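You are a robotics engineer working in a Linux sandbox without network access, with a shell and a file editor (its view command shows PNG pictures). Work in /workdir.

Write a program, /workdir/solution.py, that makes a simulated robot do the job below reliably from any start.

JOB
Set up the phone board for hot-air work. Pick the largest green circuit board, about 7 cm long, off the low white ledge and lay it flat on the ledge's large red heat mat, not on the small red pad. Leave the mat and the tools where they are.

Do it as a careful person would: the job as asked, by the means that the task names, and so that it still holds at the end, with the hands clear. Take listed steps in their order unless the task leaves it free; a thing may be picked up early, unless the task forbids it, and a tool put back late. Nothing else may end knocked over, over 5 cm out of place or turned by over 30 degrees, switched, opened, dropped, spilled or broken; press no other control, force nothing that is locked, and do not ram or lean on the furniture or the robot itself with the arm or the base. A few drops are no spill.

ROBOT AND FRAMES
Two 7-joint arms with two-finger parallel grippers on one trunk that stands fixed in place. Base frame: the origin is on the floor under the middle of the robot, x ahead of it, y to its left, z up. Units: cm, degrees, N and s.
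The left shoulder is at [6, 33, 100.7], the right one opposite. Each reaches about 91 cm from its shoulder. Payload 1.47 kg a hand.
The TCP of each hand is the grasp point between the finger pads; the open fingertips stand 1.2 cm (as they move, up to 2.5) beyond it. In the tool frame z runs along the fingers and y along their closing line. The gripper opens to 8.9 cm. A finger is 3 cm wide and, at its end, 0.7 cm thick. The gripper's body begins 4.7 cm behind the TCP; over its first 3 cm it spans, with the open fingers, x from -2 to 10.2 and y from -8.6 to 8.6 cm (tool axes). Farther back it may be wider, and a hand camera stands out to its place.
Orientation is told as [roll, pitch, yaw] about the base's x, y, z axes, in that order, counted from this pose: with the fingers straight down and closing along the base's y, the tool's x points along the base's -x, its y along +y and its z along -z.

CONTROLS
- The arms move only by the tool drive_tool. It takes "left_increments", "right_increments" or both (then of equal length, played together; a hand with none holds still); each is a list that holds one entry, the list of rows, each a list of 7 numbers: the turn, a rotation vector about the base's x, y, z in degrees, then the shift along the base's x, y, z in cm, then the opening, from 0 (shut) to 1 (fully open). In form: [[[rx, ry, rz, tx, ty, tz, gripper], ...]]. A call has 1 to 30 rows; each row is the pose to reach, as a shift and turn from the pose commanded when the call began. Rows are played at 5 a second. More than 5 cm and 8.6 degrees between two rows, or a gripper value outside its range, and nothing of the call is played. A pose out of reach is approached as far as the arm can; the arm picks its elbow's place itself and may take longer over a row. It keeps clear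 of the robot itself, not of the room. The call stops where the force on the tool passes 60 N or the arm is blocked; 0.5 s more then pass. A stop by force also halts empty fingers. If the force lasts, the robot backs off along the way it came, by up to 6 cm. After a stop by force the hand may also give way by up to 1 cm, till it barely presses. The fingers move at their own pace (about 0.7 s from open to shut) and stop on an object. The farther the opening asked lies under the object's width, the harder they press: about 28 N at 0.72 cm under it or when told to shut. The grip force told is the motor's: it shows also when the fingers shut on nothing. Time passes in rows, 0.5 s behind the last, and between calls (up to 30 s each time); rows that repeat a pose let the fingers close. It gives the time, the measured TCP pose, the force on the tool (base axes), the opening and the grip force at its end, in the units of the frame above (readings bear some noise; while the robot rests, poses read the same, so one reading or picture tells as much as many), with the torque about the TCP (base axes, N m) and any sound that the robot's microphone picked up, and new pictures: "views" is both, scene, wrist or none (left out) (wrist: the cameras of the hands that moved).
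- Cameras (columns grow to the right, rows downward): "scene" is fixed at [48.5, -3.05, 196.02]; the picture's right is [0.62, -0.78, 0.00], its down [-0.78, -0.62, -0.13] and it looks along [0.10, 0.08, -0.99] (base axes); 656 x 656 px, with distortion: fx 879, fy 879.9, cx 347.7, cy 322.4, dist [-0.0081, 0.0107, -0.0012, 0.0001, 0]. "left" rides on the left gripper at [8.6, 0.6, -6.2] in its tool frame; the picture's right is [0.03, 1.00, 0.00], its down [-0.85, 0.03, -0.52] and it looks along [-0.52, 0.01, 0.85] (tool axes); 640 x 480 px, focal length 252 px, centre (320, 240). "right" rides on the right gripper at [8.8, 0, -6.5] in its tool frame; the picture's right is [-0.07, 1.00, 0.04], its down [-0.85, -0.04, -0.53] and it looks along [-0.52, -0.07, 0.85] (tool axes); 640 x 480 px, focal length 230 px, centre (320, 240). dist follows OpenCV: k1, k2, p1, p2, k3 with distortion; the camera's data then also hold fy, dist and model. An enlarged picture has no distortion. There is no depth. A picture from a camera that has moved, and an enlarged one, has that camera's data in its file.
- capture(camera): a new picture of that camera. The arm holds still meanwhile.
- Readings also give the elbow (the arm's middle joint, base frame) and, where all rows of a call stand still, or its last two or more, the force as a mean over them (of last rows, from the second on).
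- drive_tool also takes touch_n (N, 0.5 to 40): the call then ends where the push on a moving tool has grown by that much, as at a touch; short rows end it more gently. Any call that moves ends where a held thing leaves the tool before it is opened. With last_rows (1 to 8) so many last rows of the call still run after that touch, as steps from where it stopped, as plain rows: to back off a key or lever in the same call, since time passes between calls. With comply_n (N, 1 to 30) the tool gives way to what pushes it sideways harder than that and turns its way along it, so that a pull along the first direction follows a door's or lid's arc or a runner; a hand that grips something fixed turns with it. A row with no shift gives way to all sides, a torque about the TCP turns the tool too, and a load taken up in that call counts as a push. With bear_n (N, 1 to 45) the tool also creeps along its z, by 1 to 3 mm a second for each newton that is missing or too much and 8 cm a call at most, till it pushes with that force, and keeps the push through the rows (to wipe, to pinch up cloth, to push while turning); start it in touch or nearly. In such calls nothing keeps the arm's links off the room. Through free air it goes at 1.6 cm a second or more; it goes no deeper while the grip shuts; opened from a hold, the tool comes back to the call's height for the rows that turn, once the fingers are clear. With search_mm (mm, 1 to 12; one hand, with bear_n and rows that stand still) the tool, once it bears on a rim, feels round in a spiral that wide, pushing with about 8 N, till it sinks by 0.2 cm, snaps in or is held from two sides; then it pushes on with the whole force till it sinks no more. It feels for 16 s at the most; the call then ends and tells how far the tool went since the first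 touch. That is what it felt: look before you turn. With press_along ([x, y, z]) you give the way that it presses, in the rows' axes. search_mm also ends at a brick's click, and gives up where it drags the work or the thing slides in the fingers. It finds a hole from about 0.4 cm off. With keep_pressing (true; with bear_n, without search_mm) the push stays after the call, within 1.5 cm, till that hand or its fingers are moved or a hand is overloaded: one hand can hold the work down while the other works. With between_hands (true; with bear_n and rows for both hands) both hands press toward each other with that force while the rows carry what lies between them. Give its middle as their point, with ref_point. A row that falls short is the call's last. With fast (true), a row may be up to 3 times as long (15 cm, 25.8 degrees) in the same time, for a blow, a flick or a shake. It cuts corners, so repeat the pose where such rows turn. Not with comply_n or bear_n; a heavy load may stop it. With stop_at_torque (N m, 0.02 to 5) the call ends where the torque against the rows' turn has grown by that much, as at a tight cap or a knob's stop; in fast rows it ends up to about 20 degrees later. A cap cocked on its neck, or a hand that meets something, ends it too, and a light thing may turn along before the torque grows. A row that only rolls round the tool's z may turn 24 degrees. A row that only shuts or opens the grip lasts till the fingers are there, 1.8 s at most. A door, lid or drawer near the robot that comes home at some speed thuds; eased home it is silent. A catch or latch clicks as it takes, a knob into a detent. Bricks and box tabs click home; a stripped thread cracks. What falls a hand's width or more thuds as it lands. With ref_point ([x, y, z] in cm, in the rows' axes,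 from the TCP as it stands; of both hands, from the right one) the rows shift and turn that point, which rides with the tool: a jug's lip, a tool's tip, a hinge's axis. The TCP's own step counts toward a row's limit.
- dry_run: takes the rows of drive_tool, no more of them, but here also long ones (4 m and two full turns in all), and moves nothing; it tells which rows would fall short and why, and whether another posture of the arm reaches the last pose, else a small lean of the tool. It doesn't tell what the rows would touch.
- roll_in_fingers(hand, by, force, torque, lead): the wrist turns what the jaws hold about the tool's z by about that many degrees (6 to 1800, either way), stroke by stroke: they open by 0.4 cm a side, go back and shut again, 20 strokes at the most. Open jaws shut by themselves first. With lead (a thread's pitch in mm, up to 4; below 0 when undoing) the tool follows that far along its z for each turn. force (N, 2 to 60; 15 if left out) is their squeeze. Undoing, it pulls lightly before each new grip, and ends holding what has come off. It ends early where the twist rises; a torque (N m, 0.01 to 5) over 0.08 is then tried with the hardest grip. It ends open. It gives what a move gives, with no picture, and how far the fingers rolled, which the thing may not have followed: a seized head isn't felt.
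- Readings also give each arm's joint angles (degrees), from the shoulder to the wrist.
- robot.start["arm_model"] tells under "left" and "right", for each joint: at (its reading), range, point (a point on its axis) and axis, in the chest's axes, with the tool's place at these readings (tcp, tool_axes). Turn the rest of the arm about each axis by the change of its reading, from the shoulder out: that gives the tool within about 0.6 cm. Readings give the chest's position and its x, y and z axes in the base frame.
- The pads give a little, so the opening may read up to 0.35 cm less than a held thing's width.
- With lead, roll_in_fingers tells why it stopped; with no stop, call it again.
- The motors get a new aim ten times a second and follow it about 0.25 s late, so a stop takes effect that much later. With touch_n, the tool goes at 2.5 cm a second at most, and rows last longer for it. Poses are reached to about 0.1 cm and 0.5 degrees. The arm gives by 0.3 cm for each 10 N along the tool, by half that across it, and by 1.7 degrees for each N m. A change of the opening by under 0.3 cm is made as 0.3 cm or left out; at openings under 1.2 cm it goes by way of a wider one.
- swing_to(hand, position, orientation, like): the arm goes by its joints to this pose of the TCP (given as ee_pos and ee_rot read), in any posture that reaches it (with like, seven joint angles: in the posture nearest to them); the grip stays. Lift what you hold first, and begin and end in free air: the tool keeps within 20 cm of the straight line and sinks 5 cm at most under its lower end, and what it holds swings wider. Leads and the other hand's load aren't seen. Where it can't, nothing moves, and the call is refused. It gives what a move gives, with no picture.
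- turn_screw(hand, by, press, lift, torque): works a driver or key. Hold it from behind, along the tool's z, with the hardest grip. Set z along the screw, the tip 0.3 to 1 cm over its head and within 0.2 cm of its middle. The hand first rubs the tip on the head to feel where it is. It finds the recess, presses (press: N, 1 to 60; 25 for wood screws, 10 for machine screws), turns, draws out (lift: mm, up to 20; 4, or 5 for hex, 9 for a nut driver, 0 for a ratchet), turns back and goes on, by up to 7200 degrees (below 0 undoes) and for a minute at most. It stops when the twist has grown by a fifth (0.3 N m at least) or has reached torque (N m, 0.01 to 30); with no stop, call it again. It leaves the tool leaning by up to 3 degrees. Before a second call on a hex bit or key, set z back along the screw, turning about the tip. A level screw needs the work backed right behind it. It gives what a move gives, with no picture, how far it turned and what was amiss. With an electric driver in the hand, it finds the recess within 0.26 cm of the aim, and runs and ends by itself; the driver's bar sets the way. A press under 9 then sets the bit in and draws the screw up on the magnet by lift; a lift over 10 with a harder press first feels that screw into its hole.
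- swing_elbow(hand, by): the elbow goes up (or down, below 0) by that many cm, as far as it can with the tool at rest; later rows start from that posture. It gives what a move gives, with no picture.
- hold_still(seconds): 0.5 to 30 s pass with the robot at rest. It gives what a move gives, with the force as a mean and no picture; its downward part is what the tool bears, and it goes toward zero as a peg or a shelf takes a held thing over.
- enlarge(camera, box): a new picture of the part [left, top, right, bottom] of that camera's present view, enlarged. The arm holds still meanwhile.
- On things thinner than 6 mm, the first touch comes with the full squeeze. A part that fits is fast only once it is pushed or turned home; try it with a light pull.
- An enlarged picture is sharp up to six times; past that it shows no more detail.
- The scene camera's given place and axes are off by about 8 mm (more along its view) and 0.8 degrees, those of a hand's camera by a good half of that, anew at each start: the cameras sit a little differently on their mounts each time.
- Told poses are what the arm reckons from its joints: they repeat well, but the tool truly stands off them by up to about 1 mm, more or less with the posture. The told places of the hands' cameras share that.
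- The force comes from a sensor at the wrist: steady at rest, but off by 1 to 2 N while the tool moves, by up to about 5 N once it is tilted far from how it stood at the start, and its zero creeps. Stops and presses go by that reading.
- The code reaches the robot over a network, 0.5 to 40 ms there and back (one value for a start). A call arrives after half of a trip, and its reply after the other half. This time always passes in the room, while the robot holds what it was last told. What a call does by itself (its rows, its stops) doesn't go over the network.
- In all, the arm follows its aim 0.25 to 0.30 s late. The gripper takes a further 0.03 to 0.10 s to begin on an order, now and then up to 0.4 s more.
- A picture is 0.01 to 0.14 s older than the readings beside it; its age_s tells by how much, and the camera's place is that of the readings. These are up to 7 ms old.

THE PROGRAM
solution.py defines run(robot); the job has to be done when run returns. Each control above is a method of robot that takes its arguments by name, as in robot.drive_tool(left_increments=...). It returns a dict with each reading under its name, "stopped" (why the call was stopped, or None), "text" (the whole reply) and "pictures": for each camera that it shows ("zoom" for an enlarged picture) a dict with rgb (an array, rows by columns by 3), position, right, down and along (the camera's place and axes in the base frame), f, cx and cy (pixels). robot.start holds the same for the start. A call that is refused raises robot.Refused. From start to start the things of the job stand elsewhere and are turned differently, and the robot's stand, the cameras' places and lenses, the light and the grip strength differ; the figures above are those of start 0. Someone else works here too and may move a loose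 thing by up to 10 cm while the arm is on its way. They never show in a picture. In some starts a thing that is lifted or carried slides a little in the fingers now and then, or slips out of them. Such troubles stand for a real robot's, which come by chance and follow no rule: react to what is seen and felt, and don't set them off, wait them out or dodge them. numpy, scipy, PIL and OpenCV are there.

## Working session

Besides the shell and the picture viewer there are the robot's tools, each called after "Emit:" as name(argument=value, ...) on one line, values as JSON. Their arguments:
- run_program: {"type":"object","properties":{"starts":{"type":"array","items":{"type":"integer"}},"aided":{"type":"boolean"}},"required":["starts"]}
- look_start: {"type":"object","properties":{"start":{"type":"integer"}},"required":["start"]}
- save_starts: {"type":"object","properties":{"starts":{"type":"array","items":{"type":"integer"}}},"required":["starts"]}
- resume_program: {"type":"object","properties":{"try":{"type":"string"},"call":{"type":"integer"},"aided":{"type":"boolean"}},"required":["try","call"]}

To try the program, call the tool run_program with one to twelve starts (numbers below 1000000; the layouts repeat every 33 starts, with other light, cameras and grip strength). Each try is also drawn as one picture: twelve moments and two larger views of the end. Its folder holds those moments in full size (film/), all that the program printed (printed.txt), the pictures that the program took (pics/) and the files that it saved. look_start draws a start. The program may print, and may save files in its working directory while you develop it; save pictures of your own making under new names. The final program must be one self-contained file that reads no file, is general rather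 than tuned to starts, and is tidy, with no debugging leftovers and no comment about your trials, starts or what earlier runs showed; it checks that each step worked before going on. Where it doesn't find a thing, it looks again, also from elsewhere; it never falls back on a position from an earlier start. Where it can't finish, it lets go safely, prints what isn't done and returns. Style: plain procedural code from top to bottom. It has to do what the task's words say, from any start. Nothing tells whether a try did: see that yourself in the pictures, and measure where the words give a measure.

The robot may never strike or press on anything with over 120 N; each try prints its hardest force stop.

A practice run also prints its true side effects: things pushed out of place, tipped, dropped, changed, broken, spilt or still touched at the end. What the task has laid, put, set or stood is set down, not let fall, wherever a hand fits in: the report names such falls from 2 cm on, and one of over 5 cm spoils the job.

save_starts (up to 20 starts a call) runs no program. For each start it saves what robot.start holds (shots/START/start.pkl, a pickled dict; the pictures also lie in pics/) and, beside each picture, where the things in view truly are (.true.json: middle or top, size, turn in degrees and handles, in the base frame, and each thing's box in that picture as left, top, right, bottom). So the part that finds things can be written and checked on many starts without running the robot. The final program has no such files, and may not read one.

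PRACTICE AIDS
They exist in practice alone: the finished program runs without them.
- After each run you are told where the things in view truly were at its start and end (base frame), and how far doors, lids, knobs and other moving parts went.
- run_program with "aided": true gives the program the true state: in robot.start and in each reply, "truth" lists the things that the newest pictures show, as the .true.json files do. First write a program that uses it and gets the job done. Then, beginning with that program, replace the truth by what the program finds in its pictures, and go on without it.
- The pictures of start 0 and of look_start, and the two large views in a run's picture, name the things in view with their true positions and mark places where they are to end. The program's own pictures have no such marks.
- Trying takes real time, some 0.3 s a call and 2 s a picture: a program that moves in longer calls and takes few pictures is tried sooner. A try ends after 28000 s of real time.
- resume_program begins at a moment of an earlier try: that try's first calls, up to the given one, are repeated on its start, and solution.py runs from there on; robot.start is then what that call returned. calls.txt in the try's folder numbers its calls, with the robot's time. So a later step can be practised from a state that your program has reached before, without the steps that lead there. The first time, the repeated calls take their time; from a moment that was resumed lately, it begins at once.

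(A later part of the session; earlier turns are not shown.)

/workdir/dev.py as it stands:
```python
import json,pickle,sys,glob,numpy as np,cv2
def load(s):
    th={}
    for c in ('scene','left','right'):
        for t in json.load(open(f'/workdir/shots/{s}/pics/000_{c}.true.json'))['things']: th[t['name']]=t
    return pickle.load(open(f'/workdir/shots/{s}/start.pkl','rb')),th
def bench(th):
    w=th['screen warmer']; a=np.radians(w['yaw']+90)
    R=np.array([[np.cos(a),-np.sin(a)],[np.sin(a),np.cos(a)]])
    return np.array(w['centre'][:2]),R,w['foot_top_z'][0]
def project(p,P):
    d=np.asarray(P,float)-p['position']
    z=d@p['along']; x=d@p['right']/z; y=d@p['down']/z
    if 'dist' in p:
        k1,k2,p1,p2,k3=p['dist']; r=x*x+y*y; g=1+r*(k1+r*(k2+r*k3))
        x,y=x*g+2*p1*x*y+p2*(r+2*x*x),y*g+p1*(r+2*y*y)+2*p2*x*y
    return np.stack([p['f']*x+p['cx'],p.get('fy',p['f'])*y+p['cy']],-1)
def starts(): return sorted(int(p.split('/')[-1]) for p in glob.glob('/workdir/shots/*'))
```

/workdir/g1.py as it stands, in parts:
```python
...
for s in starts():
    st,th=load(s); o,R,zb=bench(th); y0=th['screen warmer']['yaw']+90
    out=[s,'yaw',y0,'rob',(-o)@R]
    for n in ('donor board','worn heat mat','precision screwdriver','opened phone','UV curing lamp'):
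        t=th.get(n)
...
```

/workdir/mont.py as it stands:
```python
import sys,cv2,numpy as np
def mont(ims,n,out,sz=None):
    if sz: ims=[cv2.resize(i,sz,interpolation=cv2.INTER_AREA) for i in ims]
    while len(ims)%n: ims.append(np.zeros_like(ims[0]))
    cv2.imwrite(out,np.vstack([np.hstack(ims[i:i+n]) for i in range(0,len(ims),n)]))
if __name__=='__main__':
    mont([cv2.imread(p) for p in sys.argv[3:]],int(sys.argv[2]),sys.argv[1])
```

View /workdir/m1.png

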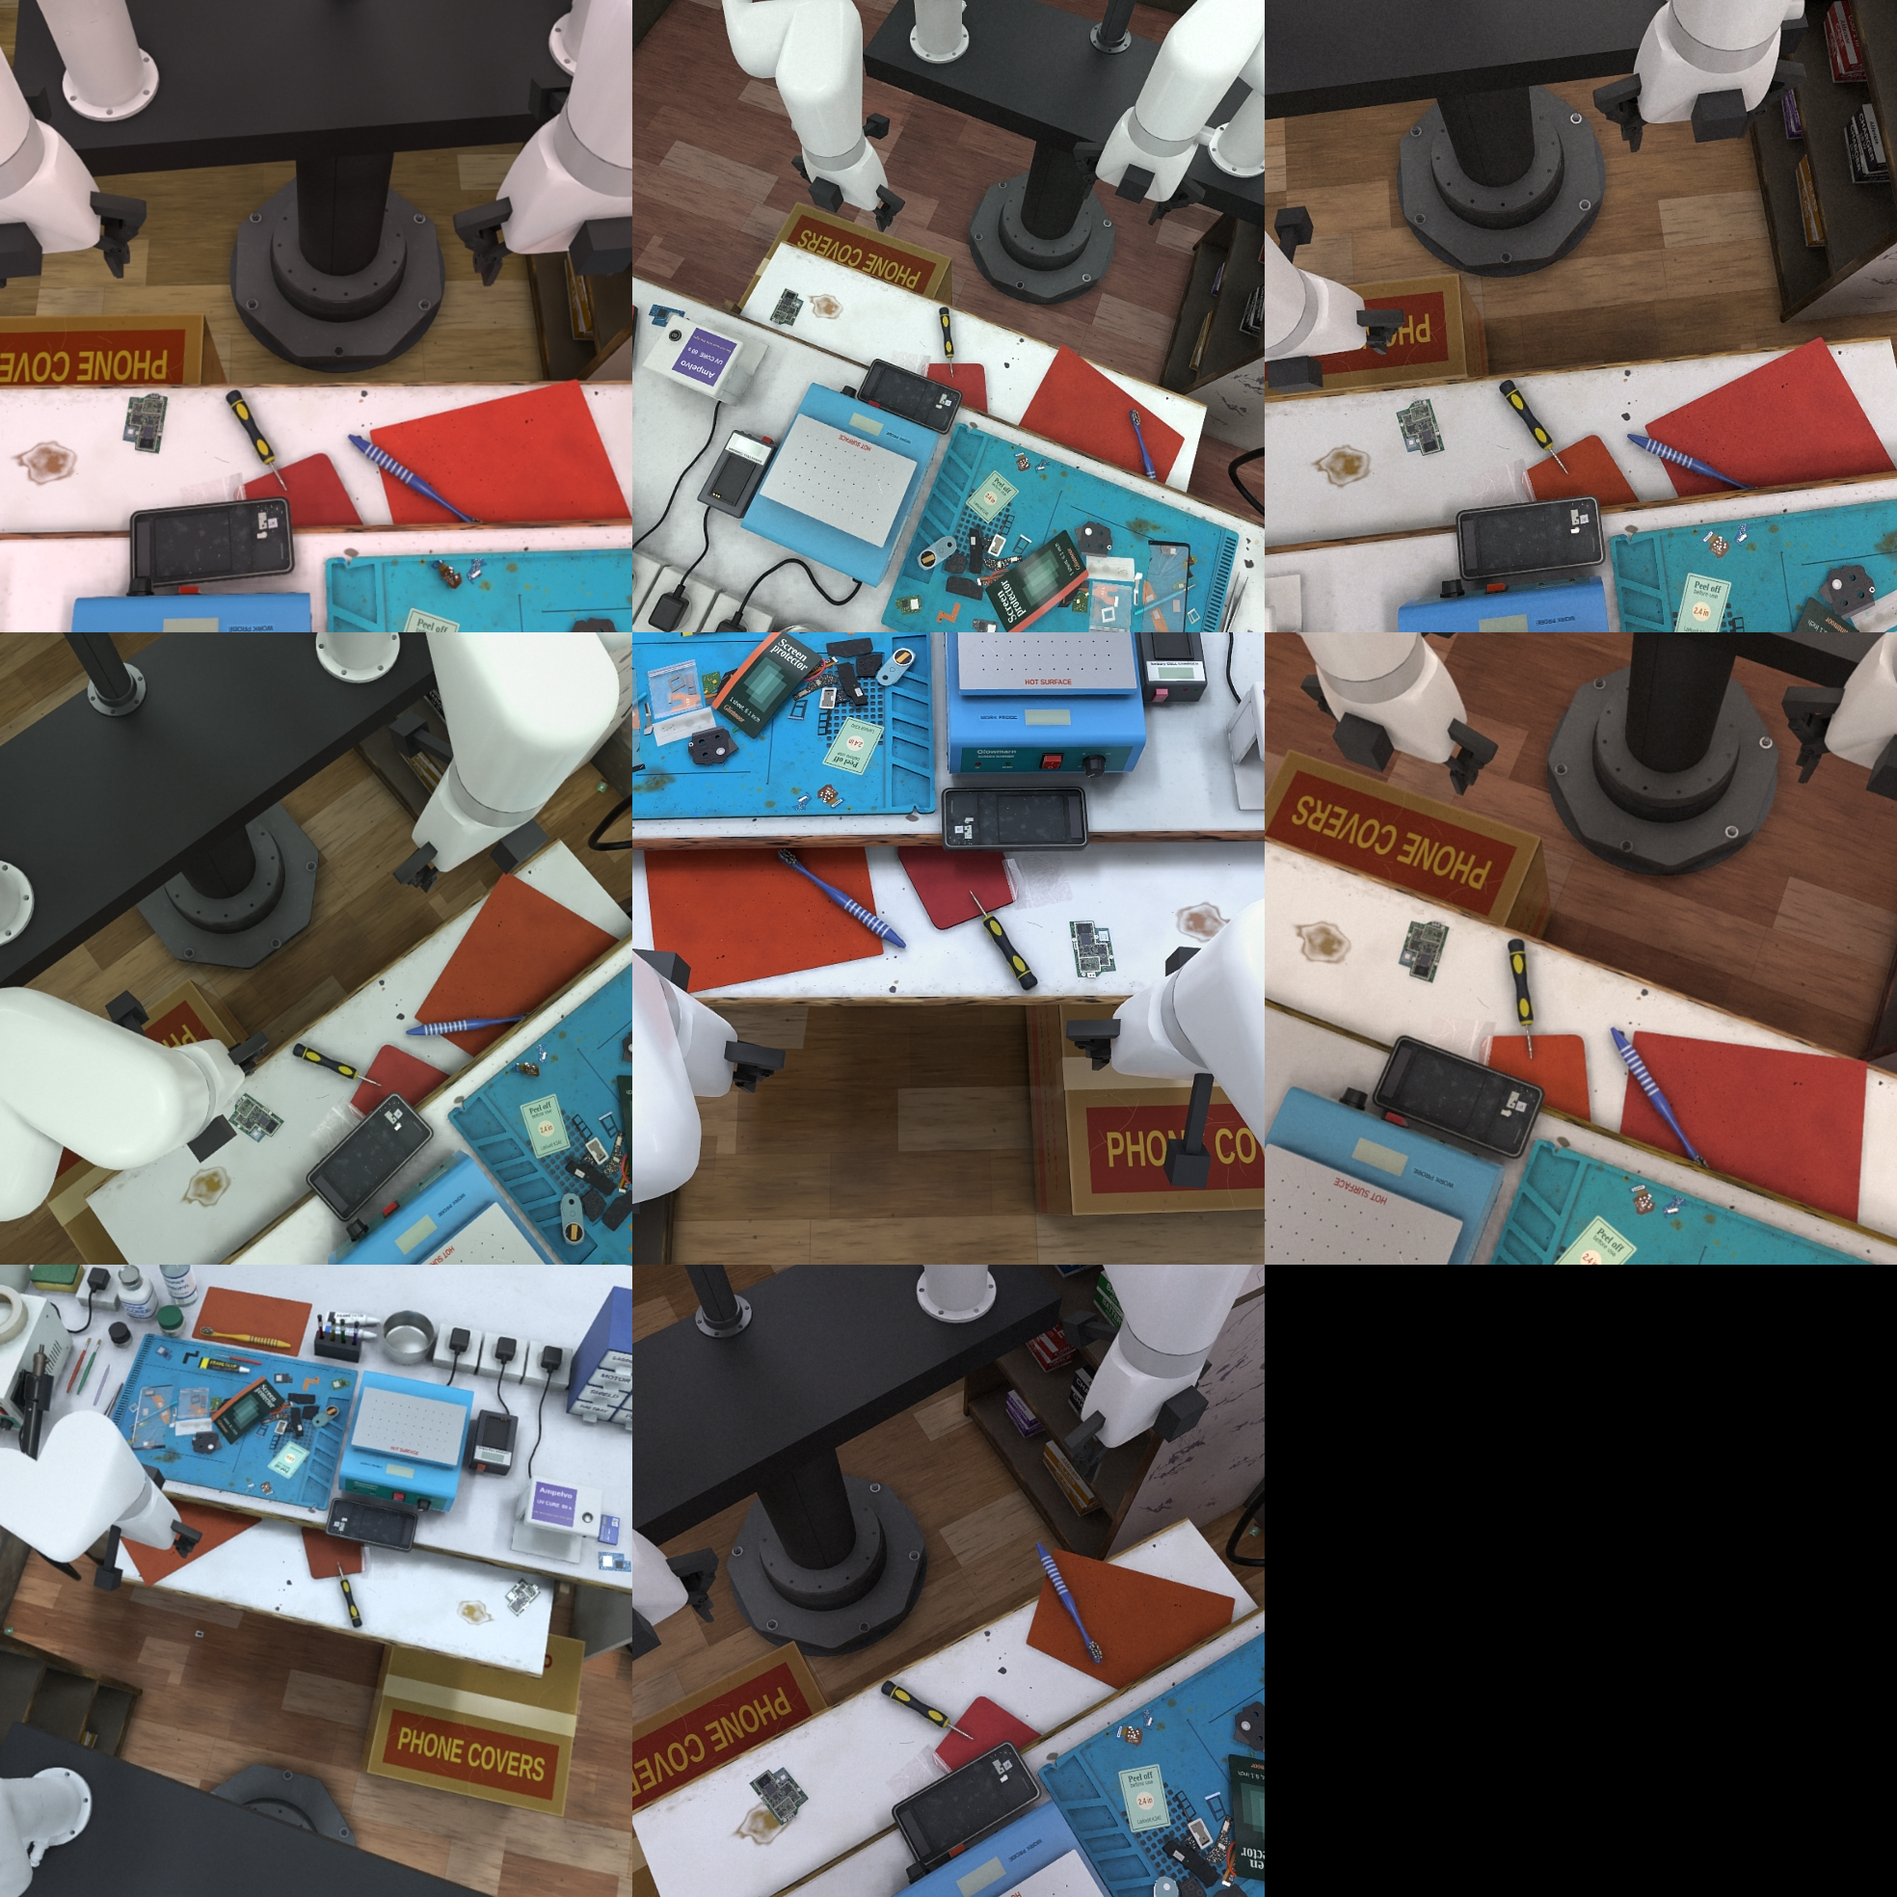

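```bash
cd /workdir; python3 - <<'E'
s=open('dev.py').read()
s=s.replace("""    w=th['screen warmer']; a=np.radians(w['yaw']+90)
""","""    w=th['precision screwdriver']; a=np.radians(w['yaw']+151)
""").replace("return np.array(w['centre'][:2]),R,w['foot_top_z'][0]","return np.array(w['centre'][:2])-R@[-27.6,4.65],R,w['foot_top_z'][0]")
open('dev.py','w').write(s)
s=open('g1.py').read()
s=s.replace("th['screen warmer']['yaw']+90","th['precision screwdriver']['yaw']+151").replace(",'precision screwdriver','opened phone','UV curing lamp'",",'opened phone'")
open('g1.py','w').write(s)
E
python3 g1.py
```

```text
0 yaw 6.0 rob [-97.3  11.9] donor [-28.7  -6.9] 15.0 worn  [-24.9  29.2] -90.0 opene [-15.6   3. ] -90.0 Rb,Rm,Lb,Lm [67.7 86.4 78.1 64.7]
1 yaw 5.0 rob [-87.3   1.1] donor [-30.5  -9. ] -6.0 worn  [-25.2  31.3] -95.0 opene [-15.6   3. ] -90.0 Rb,Rm,Lb,Lm [58.5 86.8 64.1 53.4]
2 yaw 1.0 rob [-91.    3.3] donor [-30.3  -7.2] 0.0 worn  [-24.9  29.2] -90.0 opene [-15.6   2.9] -90.0 Rb,Rm,Lb,Lm [59.8 84.7 69.4 60. ]
3 yaw -5.0 rob [-71.8  17. ] donor [-20.  -14.9] -124.0 worn  [-22.5  31.7] -105.0 opene [-15.6   3.1] -90.0 Rb,Rm,Lb,Lm [43.  62.  81.5 49.9]
4 yaw 4.0 rob [-81.4   6.6] donor [-29.8  -8.8] -16.0 worn  [-26.3  28.9] -98.0 opene [-16.3  -1.4] -88.0 Rb,Rm,Lb,Lm [51.1 75.8 64.6 47.9]
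5 yaw -2.0 rob [-87.2   6. ] donor [-29.3  -6.3] 12.0 worn  [-25.   29.3] -90.0 opene [-15.6   3.1] -90.0 Rb,Rm,Lb,Lm [54.7 78.6 69.9 58.2]
6 yaw -6.0 rob [-97.2   2.1] donor [-28.9  -5.5] -3.0 worn  [-25.   29.2] -90.0 opene [-16.1   1.3] -90.0 Rb,Rm,Lb,Lm [63.8 86.3 77.5 69.9]
7 yaw 41.0 rob [-82.4   3.8] donor [-21.1 -27.4] -166.0 worn  [-22.1  37.6] -74.0 opene [-17.    1.8] -82.0 Rb,Rm,Lb,Lm [78.5 99.6 62.9 36.5]
8 yaw 1.0 rob [-84.  11.] donor [-21.  -16.9] -104.0 worn  [-25.   34.6] -154.0 opene [-16.5  -1. ] -85.0 Rb,Rm,Lb,Lm [57.8 78.  83.  53.3]
9 yaw 4.0 rob [-93.5   5. ] donor [-29.3  -5.2] -9.0 worn  [-25.9  29. ] -103.0 opene [-15.6   2.9] -90.0 Rb,Rm,Lb,Lm [64.9 85.9 70.3 60. ]
10 yaw 4.0 rob [-98.9   9. ] donor [-29.3  -8.9] 6.0 worn  [-26.5  30.4] -95.0 Rb,Rm,Lb,Lm [67.6 87.8 79.3 65. ]
11 yaw 5.0 rob [-97.7   6.7] donor [-29.4  -6.6] -9.0 worn  [-26.1  29.8] -94.0 opene [-15.6   3. ] -90.0 Rb,Rm,Lb,Lm [68.2 88.8 75.  63.4]
12 yaw -4.0 rob [-84.5  17.5] donor [-30.2  -8.2] -6.0 worn  [-24.7  29.2] -90.0 opene [-16.4   0.4] -86.0 Rb,Rm,Lb,Lm [46.5 67.9 77.8 60.2]
13 yaw 4.0 rob [-93.5  11.5] donor [-23.3 -24.8] -178.0 worn  [-20.3  34.9] 69.0 opene [-15.6   2.9] -91.0 Rb,Rm,Lb,Lm [66.5 89.8 92.5 65.6]
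14 yaw -1.0 rob [-91.6   0.8] donor [-29.4  -9.3] 12.0 worn  [-23.9  30.3] -84.0 opene [-15.7   2.9] -91.0 Rb,Rm,Lb,Lm [60.2 87.3 71.4 62.4]
15 yaw 0.0 rob [-81.5  12.6] donor [-28.9  -8.4] 17.0 worn  [-24.4  29.7] -83.0 opene [-16.7   1.1] -84.0 Rb,Rm,Lb,Lm [48.1 71.6 71.3 53.5]
16 yaw 6.0 rob [-94.1   7.8] donor [-28.7  -5.7] 5.0 worn  [-24.9  29.7] -92.0 opene [-15.6   3. ] -90.0 Rb,Rm,Lb,Lm [66.  86.7 72.3 60.7]
17 yaw 2.0 rob [-95.7   3.9] donor [-29.   -7.9] 6.0 worn  [-24.7  29.2] -90.0 opene [-15.6   2.9] -90.0 Rb,Rm,Lb,Lm [65.4 88.2 74.3 64.2]
18 yaw 7.0 rob [-84.5  13.3] donor [-21.4 -26.5] 147.0 worn  [-20.   35.7] -58.0 Rb,Rm,Lb,Lm [61.5 83.9 89.4 55.4]
19 yaw -4.0 rob [-87.5   8.4] donor [-28.2 -15.4] -168.0 worn  [-26.2  33.9] -150.0 opene [-15.6   3. ] -90.0 Rb,Rm,Lb,Lm [51.8 78.6 79.8 58.1]
0 [ 8.6  0.6 -6.1] [-52.4   1.1  85.2] 251.5 None [ 8.9  0.1 -6.4] [-52.5  -6.9  84.9] 230.2 None 879.0 radial (656, 656, 3)
1 [ 9.3 -0.1 -6.2] [-52.6  -1.   85. ] 222.2 None [ 9.  -0.5 -5.9] [-48.5  -1.3  87.4] 238.1 None 703.5 radial (656, 656, 3)
2 [ 9.1 -0.2 -6.5] [-44.6   1.7  89.5] 228.1 None [ 9.5  0.4 -6.5] [-51.   -5.2  85.8] 223.7 None 843.8 radial (656, 656, 3)
3 [ 8.9 -0.1 -6.2] [-44.9   6.1  89.1] 243.6 None [ 9.6  0.4 -6.5] [-50.2  -3.1  86.4] 242.3 None 824.9 radial (656, 656, 3)
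4 [ 8.9 -0.5 -6.3] [-52.7  -1.4  85. ] 249.3 None [ 8.8  0.1 -6.1] [-48.2  -6.6  87.4] 250.2 None 768.2 radial (656, 656, 3)
5 [ 9.5 -0.3 -6.5] [-50.8   5.1  86. ] 239.0 None [ 9.6  0.4 -6.4] [-52.1   3.3  85.3] 231.0 None 704.6 radial (656, 656, 3)
6 [ 9.2  0.5 -6.3] [-55.9   4.3  82.8] 208.7 None [ 8.7 -0.1 -6.3] [-56.8  -6.6  82. ] 221.9 None 754.4 radial (656, 656, 3)
7 [ 9.2 -0.1 -6.5] [-48.9  -4.1  87.1] 233.5 None [ 9.1 -0.  -5.9] [-52.4  -1.1  85.2] 243.8 None 592.5 radial (656, 656, 3)
8 [ 8.9 -0.3 -6.3] [-52.7   0.3  85. ] 207.9 None [ 9.3  0.7 -6.5] [-57.5  -0.7  81.8] 204.9 None 645.4 radial (656, 656, 3)
9 [ 9.4 -0.1 -6.5] [-51.  -0.  86.] 235.2 None [ 8.6  0.5 -6. ] [-51.8  -2.7  85.5] 246.4 None 713.1 radial (656, 656, 3)
10 [ 9.2  0.4 -6.5] [-57.2  -0.9  82. ] 247.2 None [ 8.8  0.3 -6.2] [-54.3   5.8  83.8] 202.7 None 523.4 radial (656, 656, 3)
11 [ 9.3 -0.4 -6.2] [-45.8   3.3  88.8] 223.2 None [ 9.2 -0.2 -6.5] [-53.3  -5.3  84.5] 220.0 None 771.4 radial (656, 656, 3)
12 [ 8.5  0.4 -6.1] [-58.   -2.7  81.5] 246.7 None [ 9.   0.  -6.2] [-56.5   6.2  82.3] 234.9 None 792.9 radial (656, 656, 3)
13 [ 8.9  0.2 -5.9] [-51.6  -6.5  85.4] 249.0 None [ 9.1 -0.4 -6.4] [-55.4  -2.4  83.2] 203.5 None 568.2 radial (656, 656, 3)
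14 [ 8.9  0.5 -6. ] [-57.6   1.8  81.8] 227.9 None [ 8.7 -0.4 -6. ] [-50.4  -2.6  86.3] 243.1 None 768.4 radial (656, 656, 3)
15 [ 9.2  0.1 -6. ] [-46.1  -7.2  88.4] 235.0 None [ 9.2 -0.1 -6.5] [-56.7   0.6  82.4] 213.6 None 683.6 radial (656, 656, 3)
16 [ 8.9 -0.7 -6.2] [-45.4   0.7  89.1] 208.8 None [ 9.5  0.  -6.5] [-56.    2.5  82.8] 200.6 None 853.1 radial (656, 656, 3)
17 [ 8.7  0.6 -6.4] [-53.2  -4.6  84.5] 213.8 None [ 8.9  0.7 -6.1] [-56.5   2.8  82.4] 201.7 None 851.3 radial (656, 656, 3)
18 [ 9.5 -0.6 -6.6] [-49.7   2.1  86.8] 217.5 None [ 9.2 -0.1 -6.2] [-44.5   1.2  89.5] 226.1 None 652.9 radial (656, 656, 3)
19 [ 9.3 -0.7 -6.1] [-57.8  -4.   81.5] 213.3 None [ 9.2  0.2 -6. ] [-56.9   1.6  82.2] 235.3 None 737.7 radial (656, 656, 3)
```

View /workdir/m1.png

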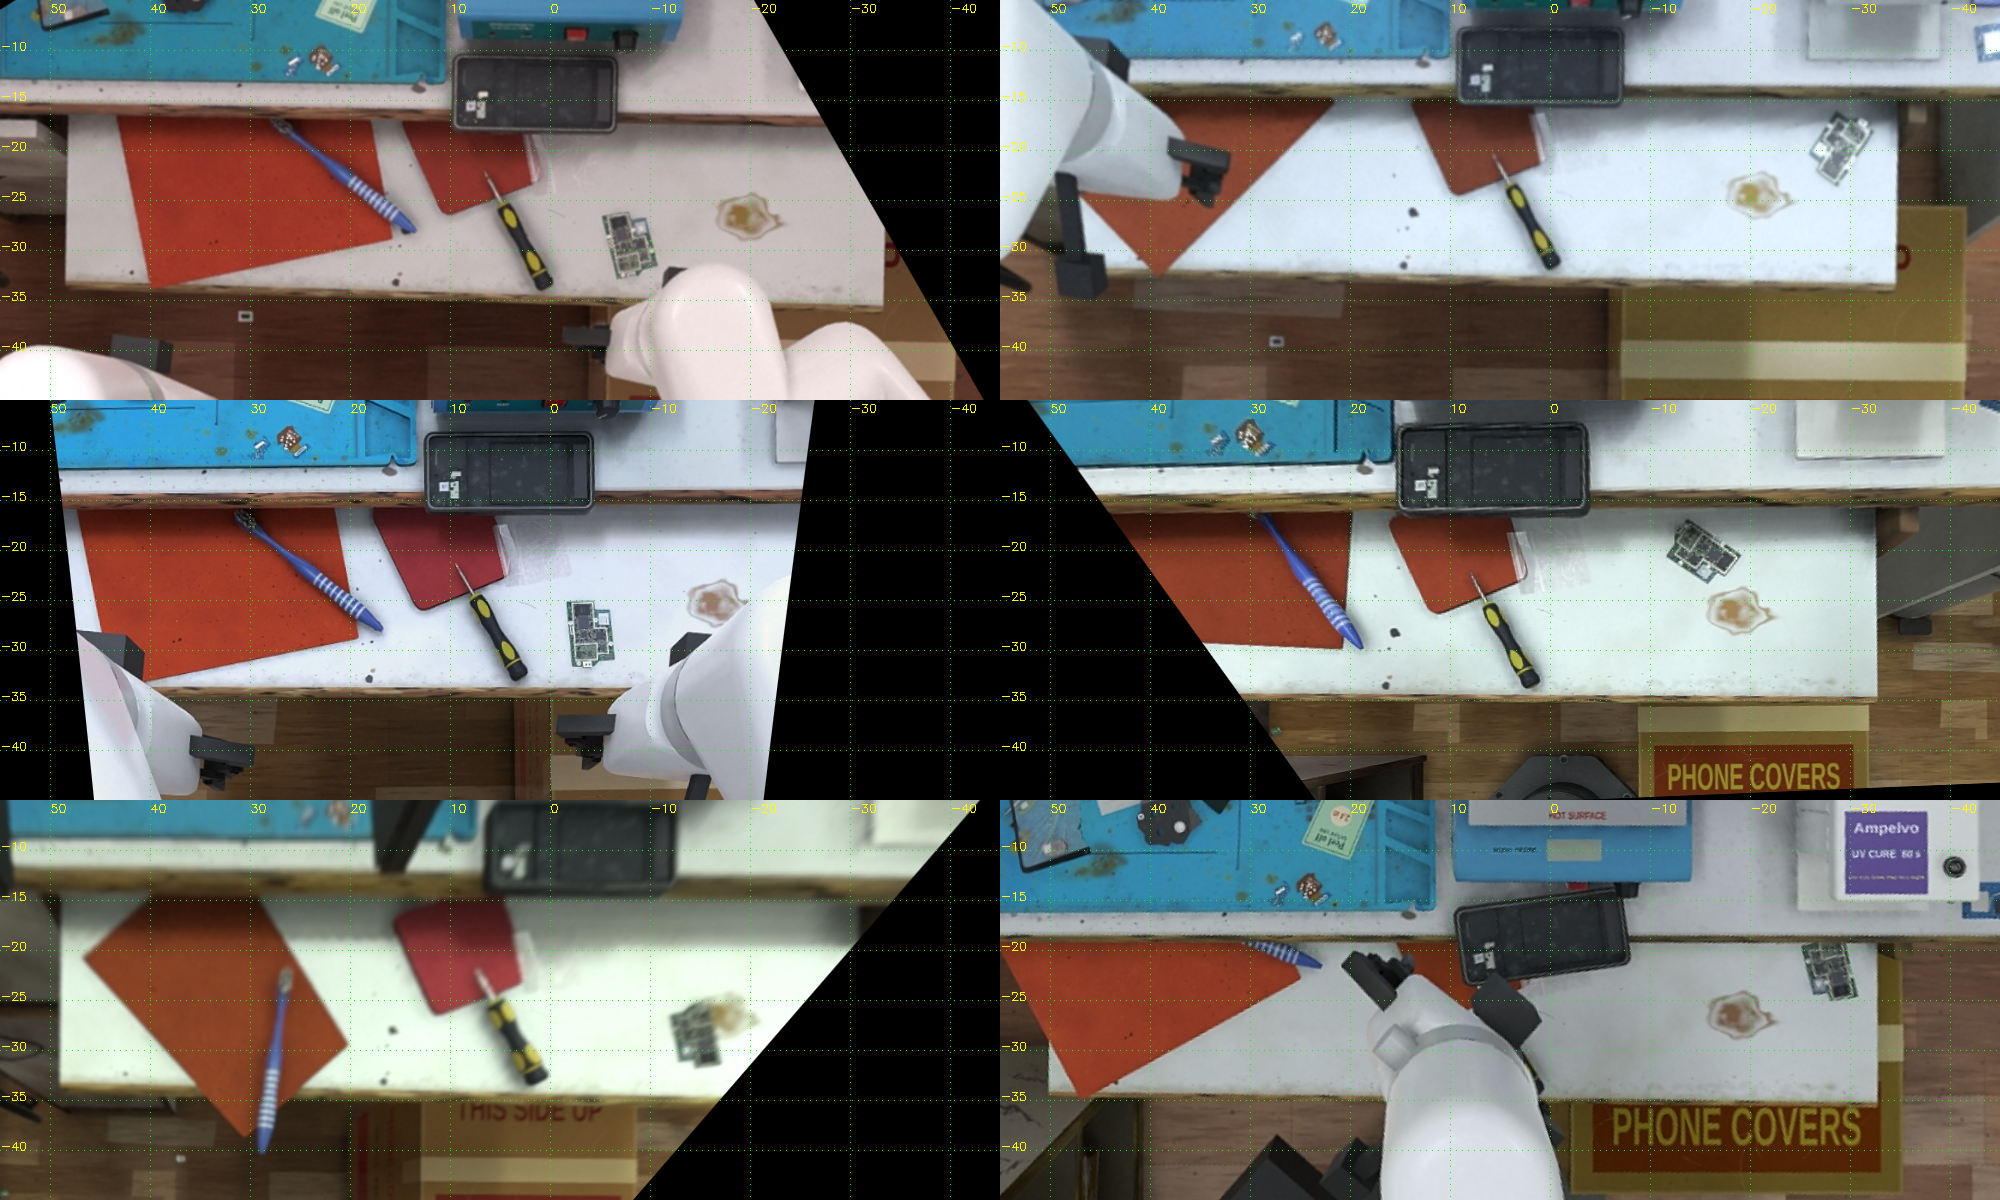

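```bash
cd /workdir; cat > base.py <<'E'
import numpy as np, cv2, pickle
from scipy.spatial.transform import Rotation as Rot
R0=np.diag([-1.,1,-1])
S={}
def note(r):
    S['r']=r; return r
def pose(h):
    r=S['r']; return np.array(r[h+'_ee_pos']),Rot.from_euler('xyz',r[h+'_ee_rot'],degrees=True).as_matrix()@R0
def ori(yaw,tilt=0,roll=0):
    return Rot.from_euler('xyz',[roll,-tilt,yaw],degrees=True).as_matrix()@R0
def tip(w): return 1.2+np.sqrt(5.5**2-(w/2-.9)**2)-4.204
def rows(h,p,R,w,step=3,ang=7):
    p0,Ra=pose(h); d=np.array(p)-p0; rv=Rot.from_matrix(R@Ra.T).as_rotvec(degrees=True)
    n=int(min(30,max(1,np.ceil(np.linalg.norm(d)/step),np.ceil(np.linalg.norm(rv)/ang))))
    return [[*map(float,rv*k/n),*map(float,d*k/n),min(1,w/8.89)] for k in range(1,n+1)]
def go(robot,h,p,R,w,step=3,**k):
    r=note(robot.drive_tool(**{h+'_increments':[rows(h,p,R,w,step)]},**k))
    print('go',h,np.round(p,2),'->',r[h+'_ee_pos'],r[h+'_ee_rot'],'F',r[h+'_force'],'w',r[h+'_gripper_width'],r[h+'_grasp_force'],r['stopped'],'t',r['time'])
    return r
def truth(r,n): return next(t for t in (r['truth']['things'] if isinstance(r['truth'],dict) else r['truth']) if t['name']==n)
E
cat base.py > solution.py; cat >> solution.py <<'E'
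def run(robot):
    note(robot.start); h='right'
    print(type(robot.start['truth']), str(robot.start['truth'])[:200])
    b=truth(robot.start,'donor board'); c=np.array(b['centre']); z=b['foot_top_z'][0]
    R=ori(b['yaw'],-30)
    go(robot,h,c+[0,0,14]-R@[9,0,-6.3],R,8.89)
    R=ori(b['yaw'])
    r=robot.capture(camera=h); print(r.keys()); print(r['text'])
    r=robot.enlarge(camera=h,box=[220,160,420,320]); print(r['text'],{k:v for k,v in r['pictures']['zoom'].items() if k!='rgb'},r['pictures']['zoom']['rgb'].shape)
    go(robot,h,c+[0,0,8],R,8.89,views='wrist')
    go(robot,h,c+[0,0,3],R,8.89,views='wrist')
    go(robot,h,c+[0,0,6],R,8.89)
    q=c+[0,-12,0]; R=ori(0)
    for w in (8.89,7.5,6,4.3,0):
        go(robot,h,q+[0,0,3.5],R,w)
        r=go(robot,h,[q[0],q[1],z+tip(w)-.5],R,w,step=.15,touch_n=3)
        print('   est z',r[h+'_ee_pos'][2]-tip(r[h+'_gripper_width']),z)
    print(r['text'])
    go(robot,h,q+[0,0,3.5],R,0)
    print(robot.dry_run(right_increments=[[[0,0,0,0,0,5,1],[0,0,0,0,20,5,1],[0,0,0,0,40,5,1]]]))
    print(robot.dry_run(right_increments=[[[0,0,20*k,0,0,5,1] for k in range(1,6)]])['text'])
    go(robot,h,[45,-10,95],ori(0),8.89)
    Rl=ori(-90,58)
    e=Rot.from_matrix(Rl@R0).as_euler('xyz',degrees=True)
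    r=note(robot.swing_to(hand='left',position=[45,22,108],orientation=list(e))); print(r['text'])
    robot.capture(camera='left'); robot.enlarge(camera='left',box=[200,120,440,340])
    go(robot,h,[45,-10,95],ori(-90),8.89); robot.enlarge(camera='left',box=[200,120,440,340])
    go(robot,h,[45,-10,95],ori(-90),4.3); robot.enlarge(camera='left',box=[200,120,440,340])
E
```

```text
(no output)
```

Emit:
run_program(starts=[0], aided=true)

```text
start 0: the program ran to its end; ended at 42 s after 27 calls; force stops 0; side effects: none; picture: runs/002_start0/film.png
truly, at the start (base frame, cm): donor board middle [70.2, -11.5, 72.3], turned 21.0 degrees; worn heat mat top [70.2, 24.8, 72.3], turned -84.0 degrees; precision screwdriver middle [70.1, 0.1, 73.0], turned -145.0 degrees; clear wrapper film middle [77.7, -3.7, 72.3], its own corners [[73.7, -1.3, 72.8], [75.8, -7.9, 72.1], [81.7, -6.0, 72.1], [79.6, 0.5, 72.9]], 100% lying open; warmer dial middle [86.7, -8.0, 82.7], turned to 0.0 degrees (shut 0.0, open 270.0); opened phone middle [82.2, -0.3, 78.0], turned -84.0 degrees; warmer power switch middle [86.8, -3.5, 82.8], turned to -0.0 degrees (shut 0.0, open 24.0); red laminating pad middle [77.5, 4.9, 72.4], turned -63.0 degrees; old toothbrush middle [73.5, 17.8, 73.0], turned -121.0 degrees; blue port board middle [82.1, 22.9, 77.9], turned -28.0 degrees; UV curing lamp middle [91.8, -30.7, 82.0], turned -84.0 degrees; SIM reader flex cable middle [83.1, 20.0, 78.0], turned 49.0 degrees; charger power switch middle [98.6, -15.9, 79.5], turned to -0.0 degrees (shut 0.0, open 24.0); screen warmer middle [98.0, -1.6, 82.9], turned -84.0 degrees
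truly, at the end (base frame, cm): donor board middle [70.2, -11.5, 72.3], turned 21.0 degrees; worn heat mat top [70.2, 24.8, 72.3], turned -84.0 degrees; precision screwdriver middle [70.1, 0.1, 73.0], turned -145.0 degrees; clear wrapper film middle [77.7, -3.7, 72.3], its own corners [[73.7, -1.3, 72.8], [75.8, -7.9, 72.1], [81.7, -6.0, 72.1], [79.6, 0.5, 72.9]], 100% lying open; opened phone middle [82.2, -0.3, 78.0], turned -84.0 degrees; red laminating pad middle [77.5, 4.9, 72.4], turned -63.0 degrees; warmer dial middle [86.7, -8.0, 82.7], turned to 0.0 degrees (shut 0.0, open 270.0); warmer power switch middle [86.8, -3.5, 82.8], turned to -0.0 degrees (shut 0.0, open 24.0)
truly, parts that move: warmer dial turns from 0 (shut) to 270 (open) degrees: 0 at the start, 0 to 0 on the way, 0 at the end; warmer power switch turns from 0 (shut) to 24 (open) degrees: -0 at the start, -0 to -0 on the way, -0 at the end; charger power switch turns from 0 (shut) to 24 (open) degrees: -0 at the start, -0 to -0 on the way, -0 at the end
.9], 'yaw': -84.0, 'tilt': 0, 'foot_top_z': [77.6, 78.4]}, {'name': 'warmer power switch', 'centre': [86.8, -3.5, 82.8], 'handles': [[86.2, -3.5, 83.5]], 'moves': 'turns', 'axis': [-0.1, 0.99, 0.0], 'pivot': [87.0, -3.5, 82.8], 'now': -0.0, 'shut_open': [0.0, 24.0]}, {'name': 'charger power switch', 'centre': [98.6, -15.9, 79.5], 'handles': [[98.0, -15.9, 80.1]], 'moves': 'turns', 'axis': [-0.1, 0.99, 0.0], 'pivot': [98.8, -15.8, 79.5], 'now': -0.0, 'shut_open': [0.0, 24.0]}, {'name': 'red laminating pad', 'centre': [77.5, 4.9, 72.4], 'size': [12.1, 10.7, 0.6], 'yaw': -63.0, 'tilt': 0, 'foot_top_z': [72.1, 72.7]}, {'name': 'cell charger', 'centre': [104.4, -16.9, 79.6], 'size': [7.2, 11.0, 4.0], 'yaw': -84.0, 'tilt': 0, 'foot_top_z': [77.6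, 81.6]}, {'name': 'screen warmer', 'centre': [98.0, -1.6, 82.9], 'size': [20.0, 22.2, 10.6], 'yaw': -84.0, 'tilt': 0, 'foot_top_z': [77.6, 88.2]}, {'name': 'old toothbrush', 'centre': [73.5, 17.8, 73.0], 'size': [18.4, 1.6, 1.4], 'yaw': -121.0, 'tilt': 0, 'foot_top_z': [72.3, 73.7]}, {'name': 'blue port board', 'centre': [82.1, 22.9, 77.9], 'size': [2.9, 1.6, 0.1], 'yaw': -28.0, 'tilt': 2, 'foot_top_z': [77.8, 78.0]}, {'name': 'SIM reader flex cable', 'centre': [83.1, 20.0, 78.0], 'size': [2.9, 2.3, 0.1], 'yaw': 49.0, 'tilt': 3, 'foot_top_z': [77.8, 78.1]}], 'pictures': {}}
right hand would fall short: row 2, 3, 4, 5 (row 2: joint 7 at its end (1 is at the shoulder); short by 0.0 cm and 5.0 degrees; another posture of the arm reaches the last pose)
go right [ 45 -10  95] -> [45.03, -10.01, 94.99] [-0.1, -0.4, -0.1] F [0.2, -0.1, 0.1] w 8.89 0.1 None t 32.3
time: 37.4
left_ee_pos: [44.99, 22.03, 107.99]
left_ee_rot: [0.1, -58.0, -90.1]
left_force: [-0.2, 0.0, -0.1]
left_moment: [0.0, 0.01, 0.03]
left_gripper_width: 8.89
left_grasp_force: 0.1
left_joint angles: [-16.1, -12.6, 1.8, 125.9, 55.6, 89.2, 62.7]
left_elbow: [4.8, 32.51, 130.39]
right_ee_pos: [45.05, -9.99, 95.01]
right_ee_rot: [0.0, -0.2, 0.0]
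right_force: [0.1, 0.2, 0.0]
right_moment: [-0.03, 0.0, 0.0]
right_gripper_width: 8.89
right_grasp_force: 0.0
right_joint angles: [-60.2, 23.6, 98.4, 121.1, -26.2, 64.8, -129.2]
right_elbow: [16.0, -40.0, 127.8]
chest position: [-0.01, 0.01, 100.7]
chest axes: [[1.0, 0.0, 0.0], [0.0, 1.0, 0.0], [0.0, 0.0, 1.0]]
go right [ 45 -10  95] -> [44.97, -10.0, 95.01] [-0.2, 0.0, -90.0] F [0.1, 0.2, 0.0] w 8.89 0.0 None t 40.5
go right [ 45 -10  95] -> [45.06, -9.94, 95.02] [-0.2, 0.0, -90.1] F [0.0, 0.0, 0.1] w 4.29 0.0 None t 41.8
```

```bash
cd /workdir/runs/002_start0; ls . pics; cut -c1-330 printed.txt | grep -v -e '^left_' -e '^chest' | head -70
```

```text
.:
calls.txt
film
film.png
pics
printed.txt
solution.py

pics:
000_left.json
000_left.png
000_right.json
000_right.png
000_scene.json
000_scene.png
002_right.json
002_right.png
003_zoom.json
003_zoom.png
004_right.json
004_right.png
005_right.json
005_right.png
027_left.json
027_left.png
028_zoom.json
028_zoom.png
030_zoom.json
030_zoom.png
032_zoom.json
032_zoom.png
<class 'list'> [{'name': 'donor board', 'centre': [70.2, -11.5, 72.3], 'size': [6.8, 4.3, 0.4], 'yaw': 21.0, 'tilt': 0, 'foot_top_z': [72.1, 72.4]}, {'name': 'worn heat mat', 'top': [70.2, 24.8, 72.3], 'size': [17.0
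go right [74.54 -9.84 76.34] -> [66.92, -11.71, 83.82] [-1.4, 16.4, 10.8] F [0.1, 0.0, 0.4] w 8.89 0.1 None t 1.8
dict_keys(['stopped', 'text', 'taken', 'truth', 'pictures'])
taken
3.00 times; it has an f, cx and cy of its own {'position': array([ 60.27, -12.7 ,  92.45]), 'right': array([-0.1342,  0.988 , -0.0772]), 'down': array([0.9515, 0.1502, 0.2685]), 'along': array([ 0.2769, -0.0375, -0.9601]), 'f': 690.6, 'cx': 320.0, 'cy': 240.0, 'age_s': 0.126} (480, 640, 3)
go right [ 70.2 -11.5  80.3] -> [70.18, -11.51, 80.3] [-0.4, 0.2, 21.4] F [-0.3, 0.2, 0.0] w 8.89 0.1 None t 3.1
go right [ 70.2 -11.5  75.3] -> [70.2, -11.45, 75.24] [0.3, -0.1, 20.9] F [-0.1, 0.2, 0.4] w 8.89 0.1 None t 4.0
go right [ 70.2 -11.5  78.3] -> [70.19, -11.54, 78.37] [0.3, -0.2, 20.9] F [0.0, 0.2, -0.2] w 8.89 0.1 None t 5.0
go right [ 70.2 -23.5  75.8] -> [70.2, -23.38, 75.8] [-0.3, -0.1, -0.1] F [0.1, -0.1, 0.0] w 8.89 0.1 None t 7.3
go right [ 70.2 -23.5  72.8] -> [70.23, -23.49, 73.32] [0.1, 0.3, -0.1] F [-0.3, 0.1, 0.5] w 8.89 0.4 stopped in row 20 (right hand): the force on the tool changed by as much as was asked; the commanded pose now lies on the row's line, as far along as the tool got t 11.9
   est z 72.1188870407562 72.1
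go right [ 70.2 -23.5  75.8] -> [70.2, -23.66, 75.78] [-0.4, -0.1, 0.3] F [-0.1, 0.0, 0.0] w 7.49 0.1 None t 13.4
go right [ 70.2 -23.5  73.3] -> [70.2, -23.46, 73.81] [0.0, -0.1, 0.2] F [0.1, -0.1, 0.6] w 7.49 0.1 stopped in row 16 (right hand): the force on the tool changed by as much as was asked; the commanded pose now lies on the row's line, as far along as the tool got t 17.1
   est z 72.1069866156978 72.1
go right [ 70.2 -23.5  75.8] -> [70.14, -23.51, 75.73] [0.4, 0.2, -0.3] F [0.0, 0.1, 0.0] w 6.0 0.0 None t 17.8
go right [ 70.2  -23.5   73.68] -> [70.23, -23.45, 74.17] [0.0, -0.1, -0.3] F [-0.1, 0.1, 0.6] w 6.0 0.3 stopped in row 14 (right hand): the force on the tool changed by as much as was asked; the commanded pose now lies on the row's line, as far along as the tool got t 21.1
   est z 72.09069398914447 72.1
go right [ 70.2 -23.5  75.8] -> [70.27, -23.57, 75.83] [0.0, 0.0, 0.5] F [-0.1, 0.0, 0.0] w 4.29 0.1 None t 22.3
go right [ 70.2  -23.5   73.95] -> [70.21, -23.5, 74.48] [0.0, 0.0, 0.0] F [-0.1, 0.4, 0.2] w 4.29 0.2 stopped in row 11 (right hand): the force on the tool changed by as much as was asked; the commanded pose now lies on the row's line, as far along as the tool got t 25.1
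   est z 72.12676423890082 72.1
go right [ 70.2 -23.5  75.8] -> [70.1, -23.49, 75.69] [0.0, 0.1, 0.0] F [-0.2, 0.2, -0.1] w 0.0 22.8 None t 25.8
go right [ 70.2  -23.5   74.02] -> [70.29, -23.53, 74.51] [0.0, 0.0, 0.0] F [-0.1, 0.3, 0.4] w 0.0 22.7 stopped in row 11 (right hand): the force on the tool changed by as much as was asked; the commanded pose now lies on the row's line, as far along as the tool got t 28.6
   est z 72.08813601349979 72.1
time: 28.6
right_ee_pos: [70.29, -23.53, 74.51]
right_ee_rot: [0.0, 0.0, 0.0]
right_force: [-0.1, 0.3, 0.4]
right_moment: [-0.02, -0.04, 0.01]
right_gripper_width: 0.0
right_grasp_force: 22.7
right_joint angles: [-23.2, 64.0, 49.5, 75.8, -50.3, 62.8, -147.2]
right_elbow: [33.11, -40.29, 110.51]
right joints allow a turn about the tool's z of: [360.0, -30.0]
stopped in row 11 (right hand): the force on the tool changed by as much as was asked; the commanded pose now lies on the row's line, as far along as the tool got
go right [ 70.2 -23.5  75.8] -> [70.1, -23.49, 75.76] [0.0, 0.1, 0.0] F [-0.3, 0.2, -0.3] w 0.0 23.0 None t 29.3
{'stopped': None, 'text': 'right hand would fall short: row 3 (row 3: the arm is stretched; short by 16.1 cm and 0.0 degrees; no clear posture reaches the last pose from here)', 'right hand would fall short': 'row 3 (row 3: the arm is stretched; short by 16.1 cm and 0.0 degrees; no clear posture reaches the last pose from here)'
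right hand would fall short: row 2, 3, 4, 5 (row 2: joint 7 at its end (1 is at the shoulder); short by 0.0 cm and 5.0 degrees; another posture of the arm reaches the last pose)
go right [ 45 -10  95] -> [45.03, -10.01, 94.99] [-0.1, -0.4, -0.1] F [0.2, -0.1, 0.1] w 8.89 0.1 None t 32.3
time: 37.4
right_ee_pos: [45.05, -9.99, 95.01]
right_ee_rot: [0.0, -0.2, 0.0]
right_force: [0.1, 0.2, 0.0]
right_moment: [-0.03, 0.0, 0.0]
right_gripper_width: 8.89
right_grasp_force: 0.0
right_joint angles: [-60.2, 23.6, 98.4, 121.1, -26.2, 64.8, -129.2]
right_elbow: [16.0, -40.0, 127.8]
go right [ 45 -10  95] -> [44.97, -10.0, 95.01] [-0.2, 0.0, -90.0] F [0.1, 0.2, 0.0] w 8.89 0.0 None t 40.5
go right [ 45 -10  95] -> [45.06, -9.94, 95.02] [-0.2, 0.0, -90.1] F [0.0, 0.0, 0.1] w 4.29 0.0 None t 41.8
```

```bash
cd /workdir; python3 mont.py m1.png 3 runs/002_start0/pics/{003_zoom,004_right,005_right,028_zoom,030_zoom,032_zoom}.png
```

```text
(no output)
```

View /workdir/m1.png

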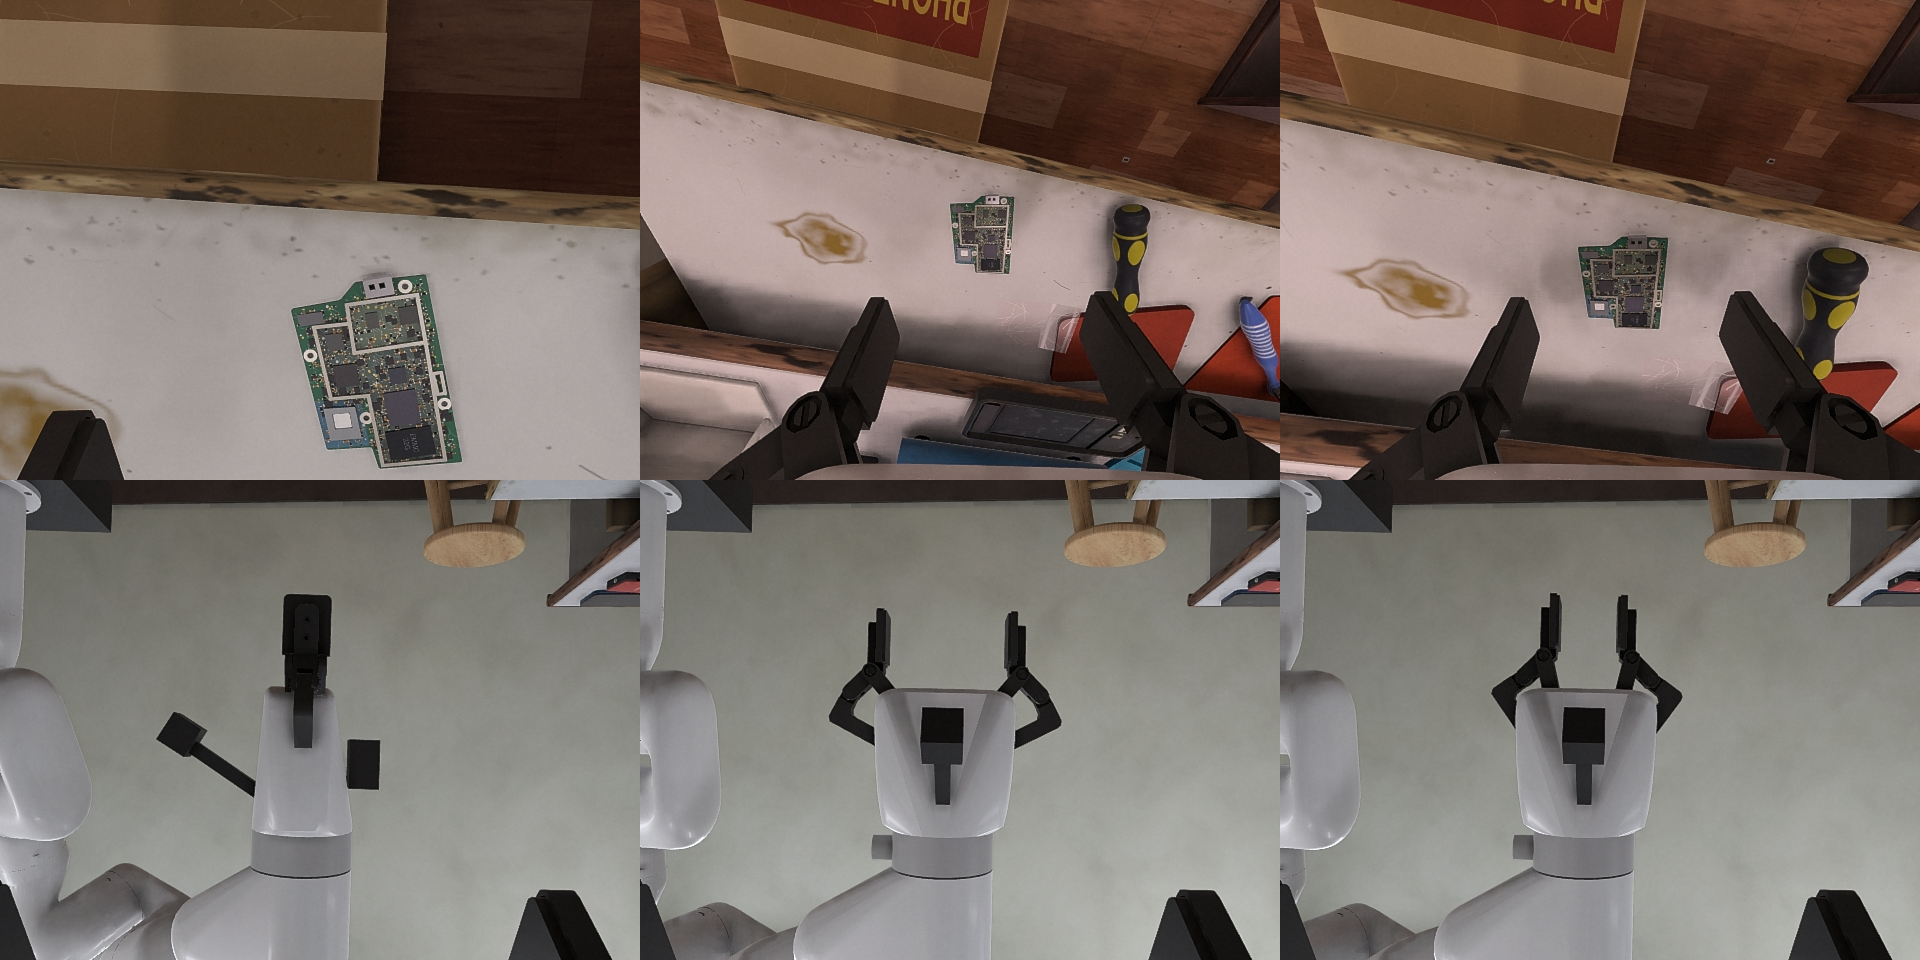

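```bash
cd /workdir; cat base.py > solution.py; cat >> solution.py <<'E'
def run(robot):
    note(robot.start); h='right'
    b=truth(robot.start,'donor board'); z=b['foot_top_z'][0]
    for i,(tilt,lng) in enumerate(((0,0),(15,0),(30,0),(40,0),(0,1),(25,1))):
        c=np.array(b['centre']); c[2]=z
        yaw=b['yaw']-90*lng
        yaw=(yaw+100)%180-100
        W=6.8 if lng else 4.3; w=min(8.89,W+2.4)
        def tcp(c,R,w,up): return c+[0,0,up]-R@[1.5 if tilt else 0,0,tip(w)]
        R=ori(yaw,tilt)
        print('=====',tilt,lng)
        go(robot,h,tcp(c,R,w,5),R,w)
        go(robot,h,tcp(c,R,w,1),R,w)
        go(robot,h,tcp(c,R,w,-.7),R,w,step=.2,touch_n=3)
        p,_=pose(h); print('low',(p+R@[1.5 if tilt else 0,0,tip(w)])[2]-z)
        ws=np.linspace(w,W+.3,5)[1:]
        rr=[[0,0,0,*map(float,-R[:,2]*(tip(x)-tip(w))),x/8.89] for x in ws]
        rr+=[[0,0,0,*map(float,-R[:,2]*(tip(W-.1)-tip(w))),(W-.9)/8.89]]*4
        r=note(robot.drive_tool(right_increments=[rr])); print('grip',r['right_ee_pos'],r['right_force'],r['right_gripper_width'],r['right_grasp_force'],r['stopped'])
        g=W-.9
        r=go(robot,h,pose(h)[0]+[0,0,3],R,g,step=.7,views='wrist'); print(truth(r,'donor board'))
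        c2=np.array([72.,-24+6*(i%2),z]); R2=ori(-10,tilt)
        if i==3: R2=ori(-30,tilt)
        r=go(robot,h,tcp(c2,R2,W,3),R2,g,step=2,views='wrist'); print(truth(r,'donor board'))
        go(robot,h,tcp(c2,R2,W,-.7),R2,g,step=.2,touch_n=3)
        go(robot,h,pose(h)[0],R2,w)
        r=go(robot,h,pose(h)[0]+[0,0,6],R2,w,views='wrist'); b=truth(r,'donor board'); print(b)
    print('.'*1600)
E
```

```text
(no output)
```

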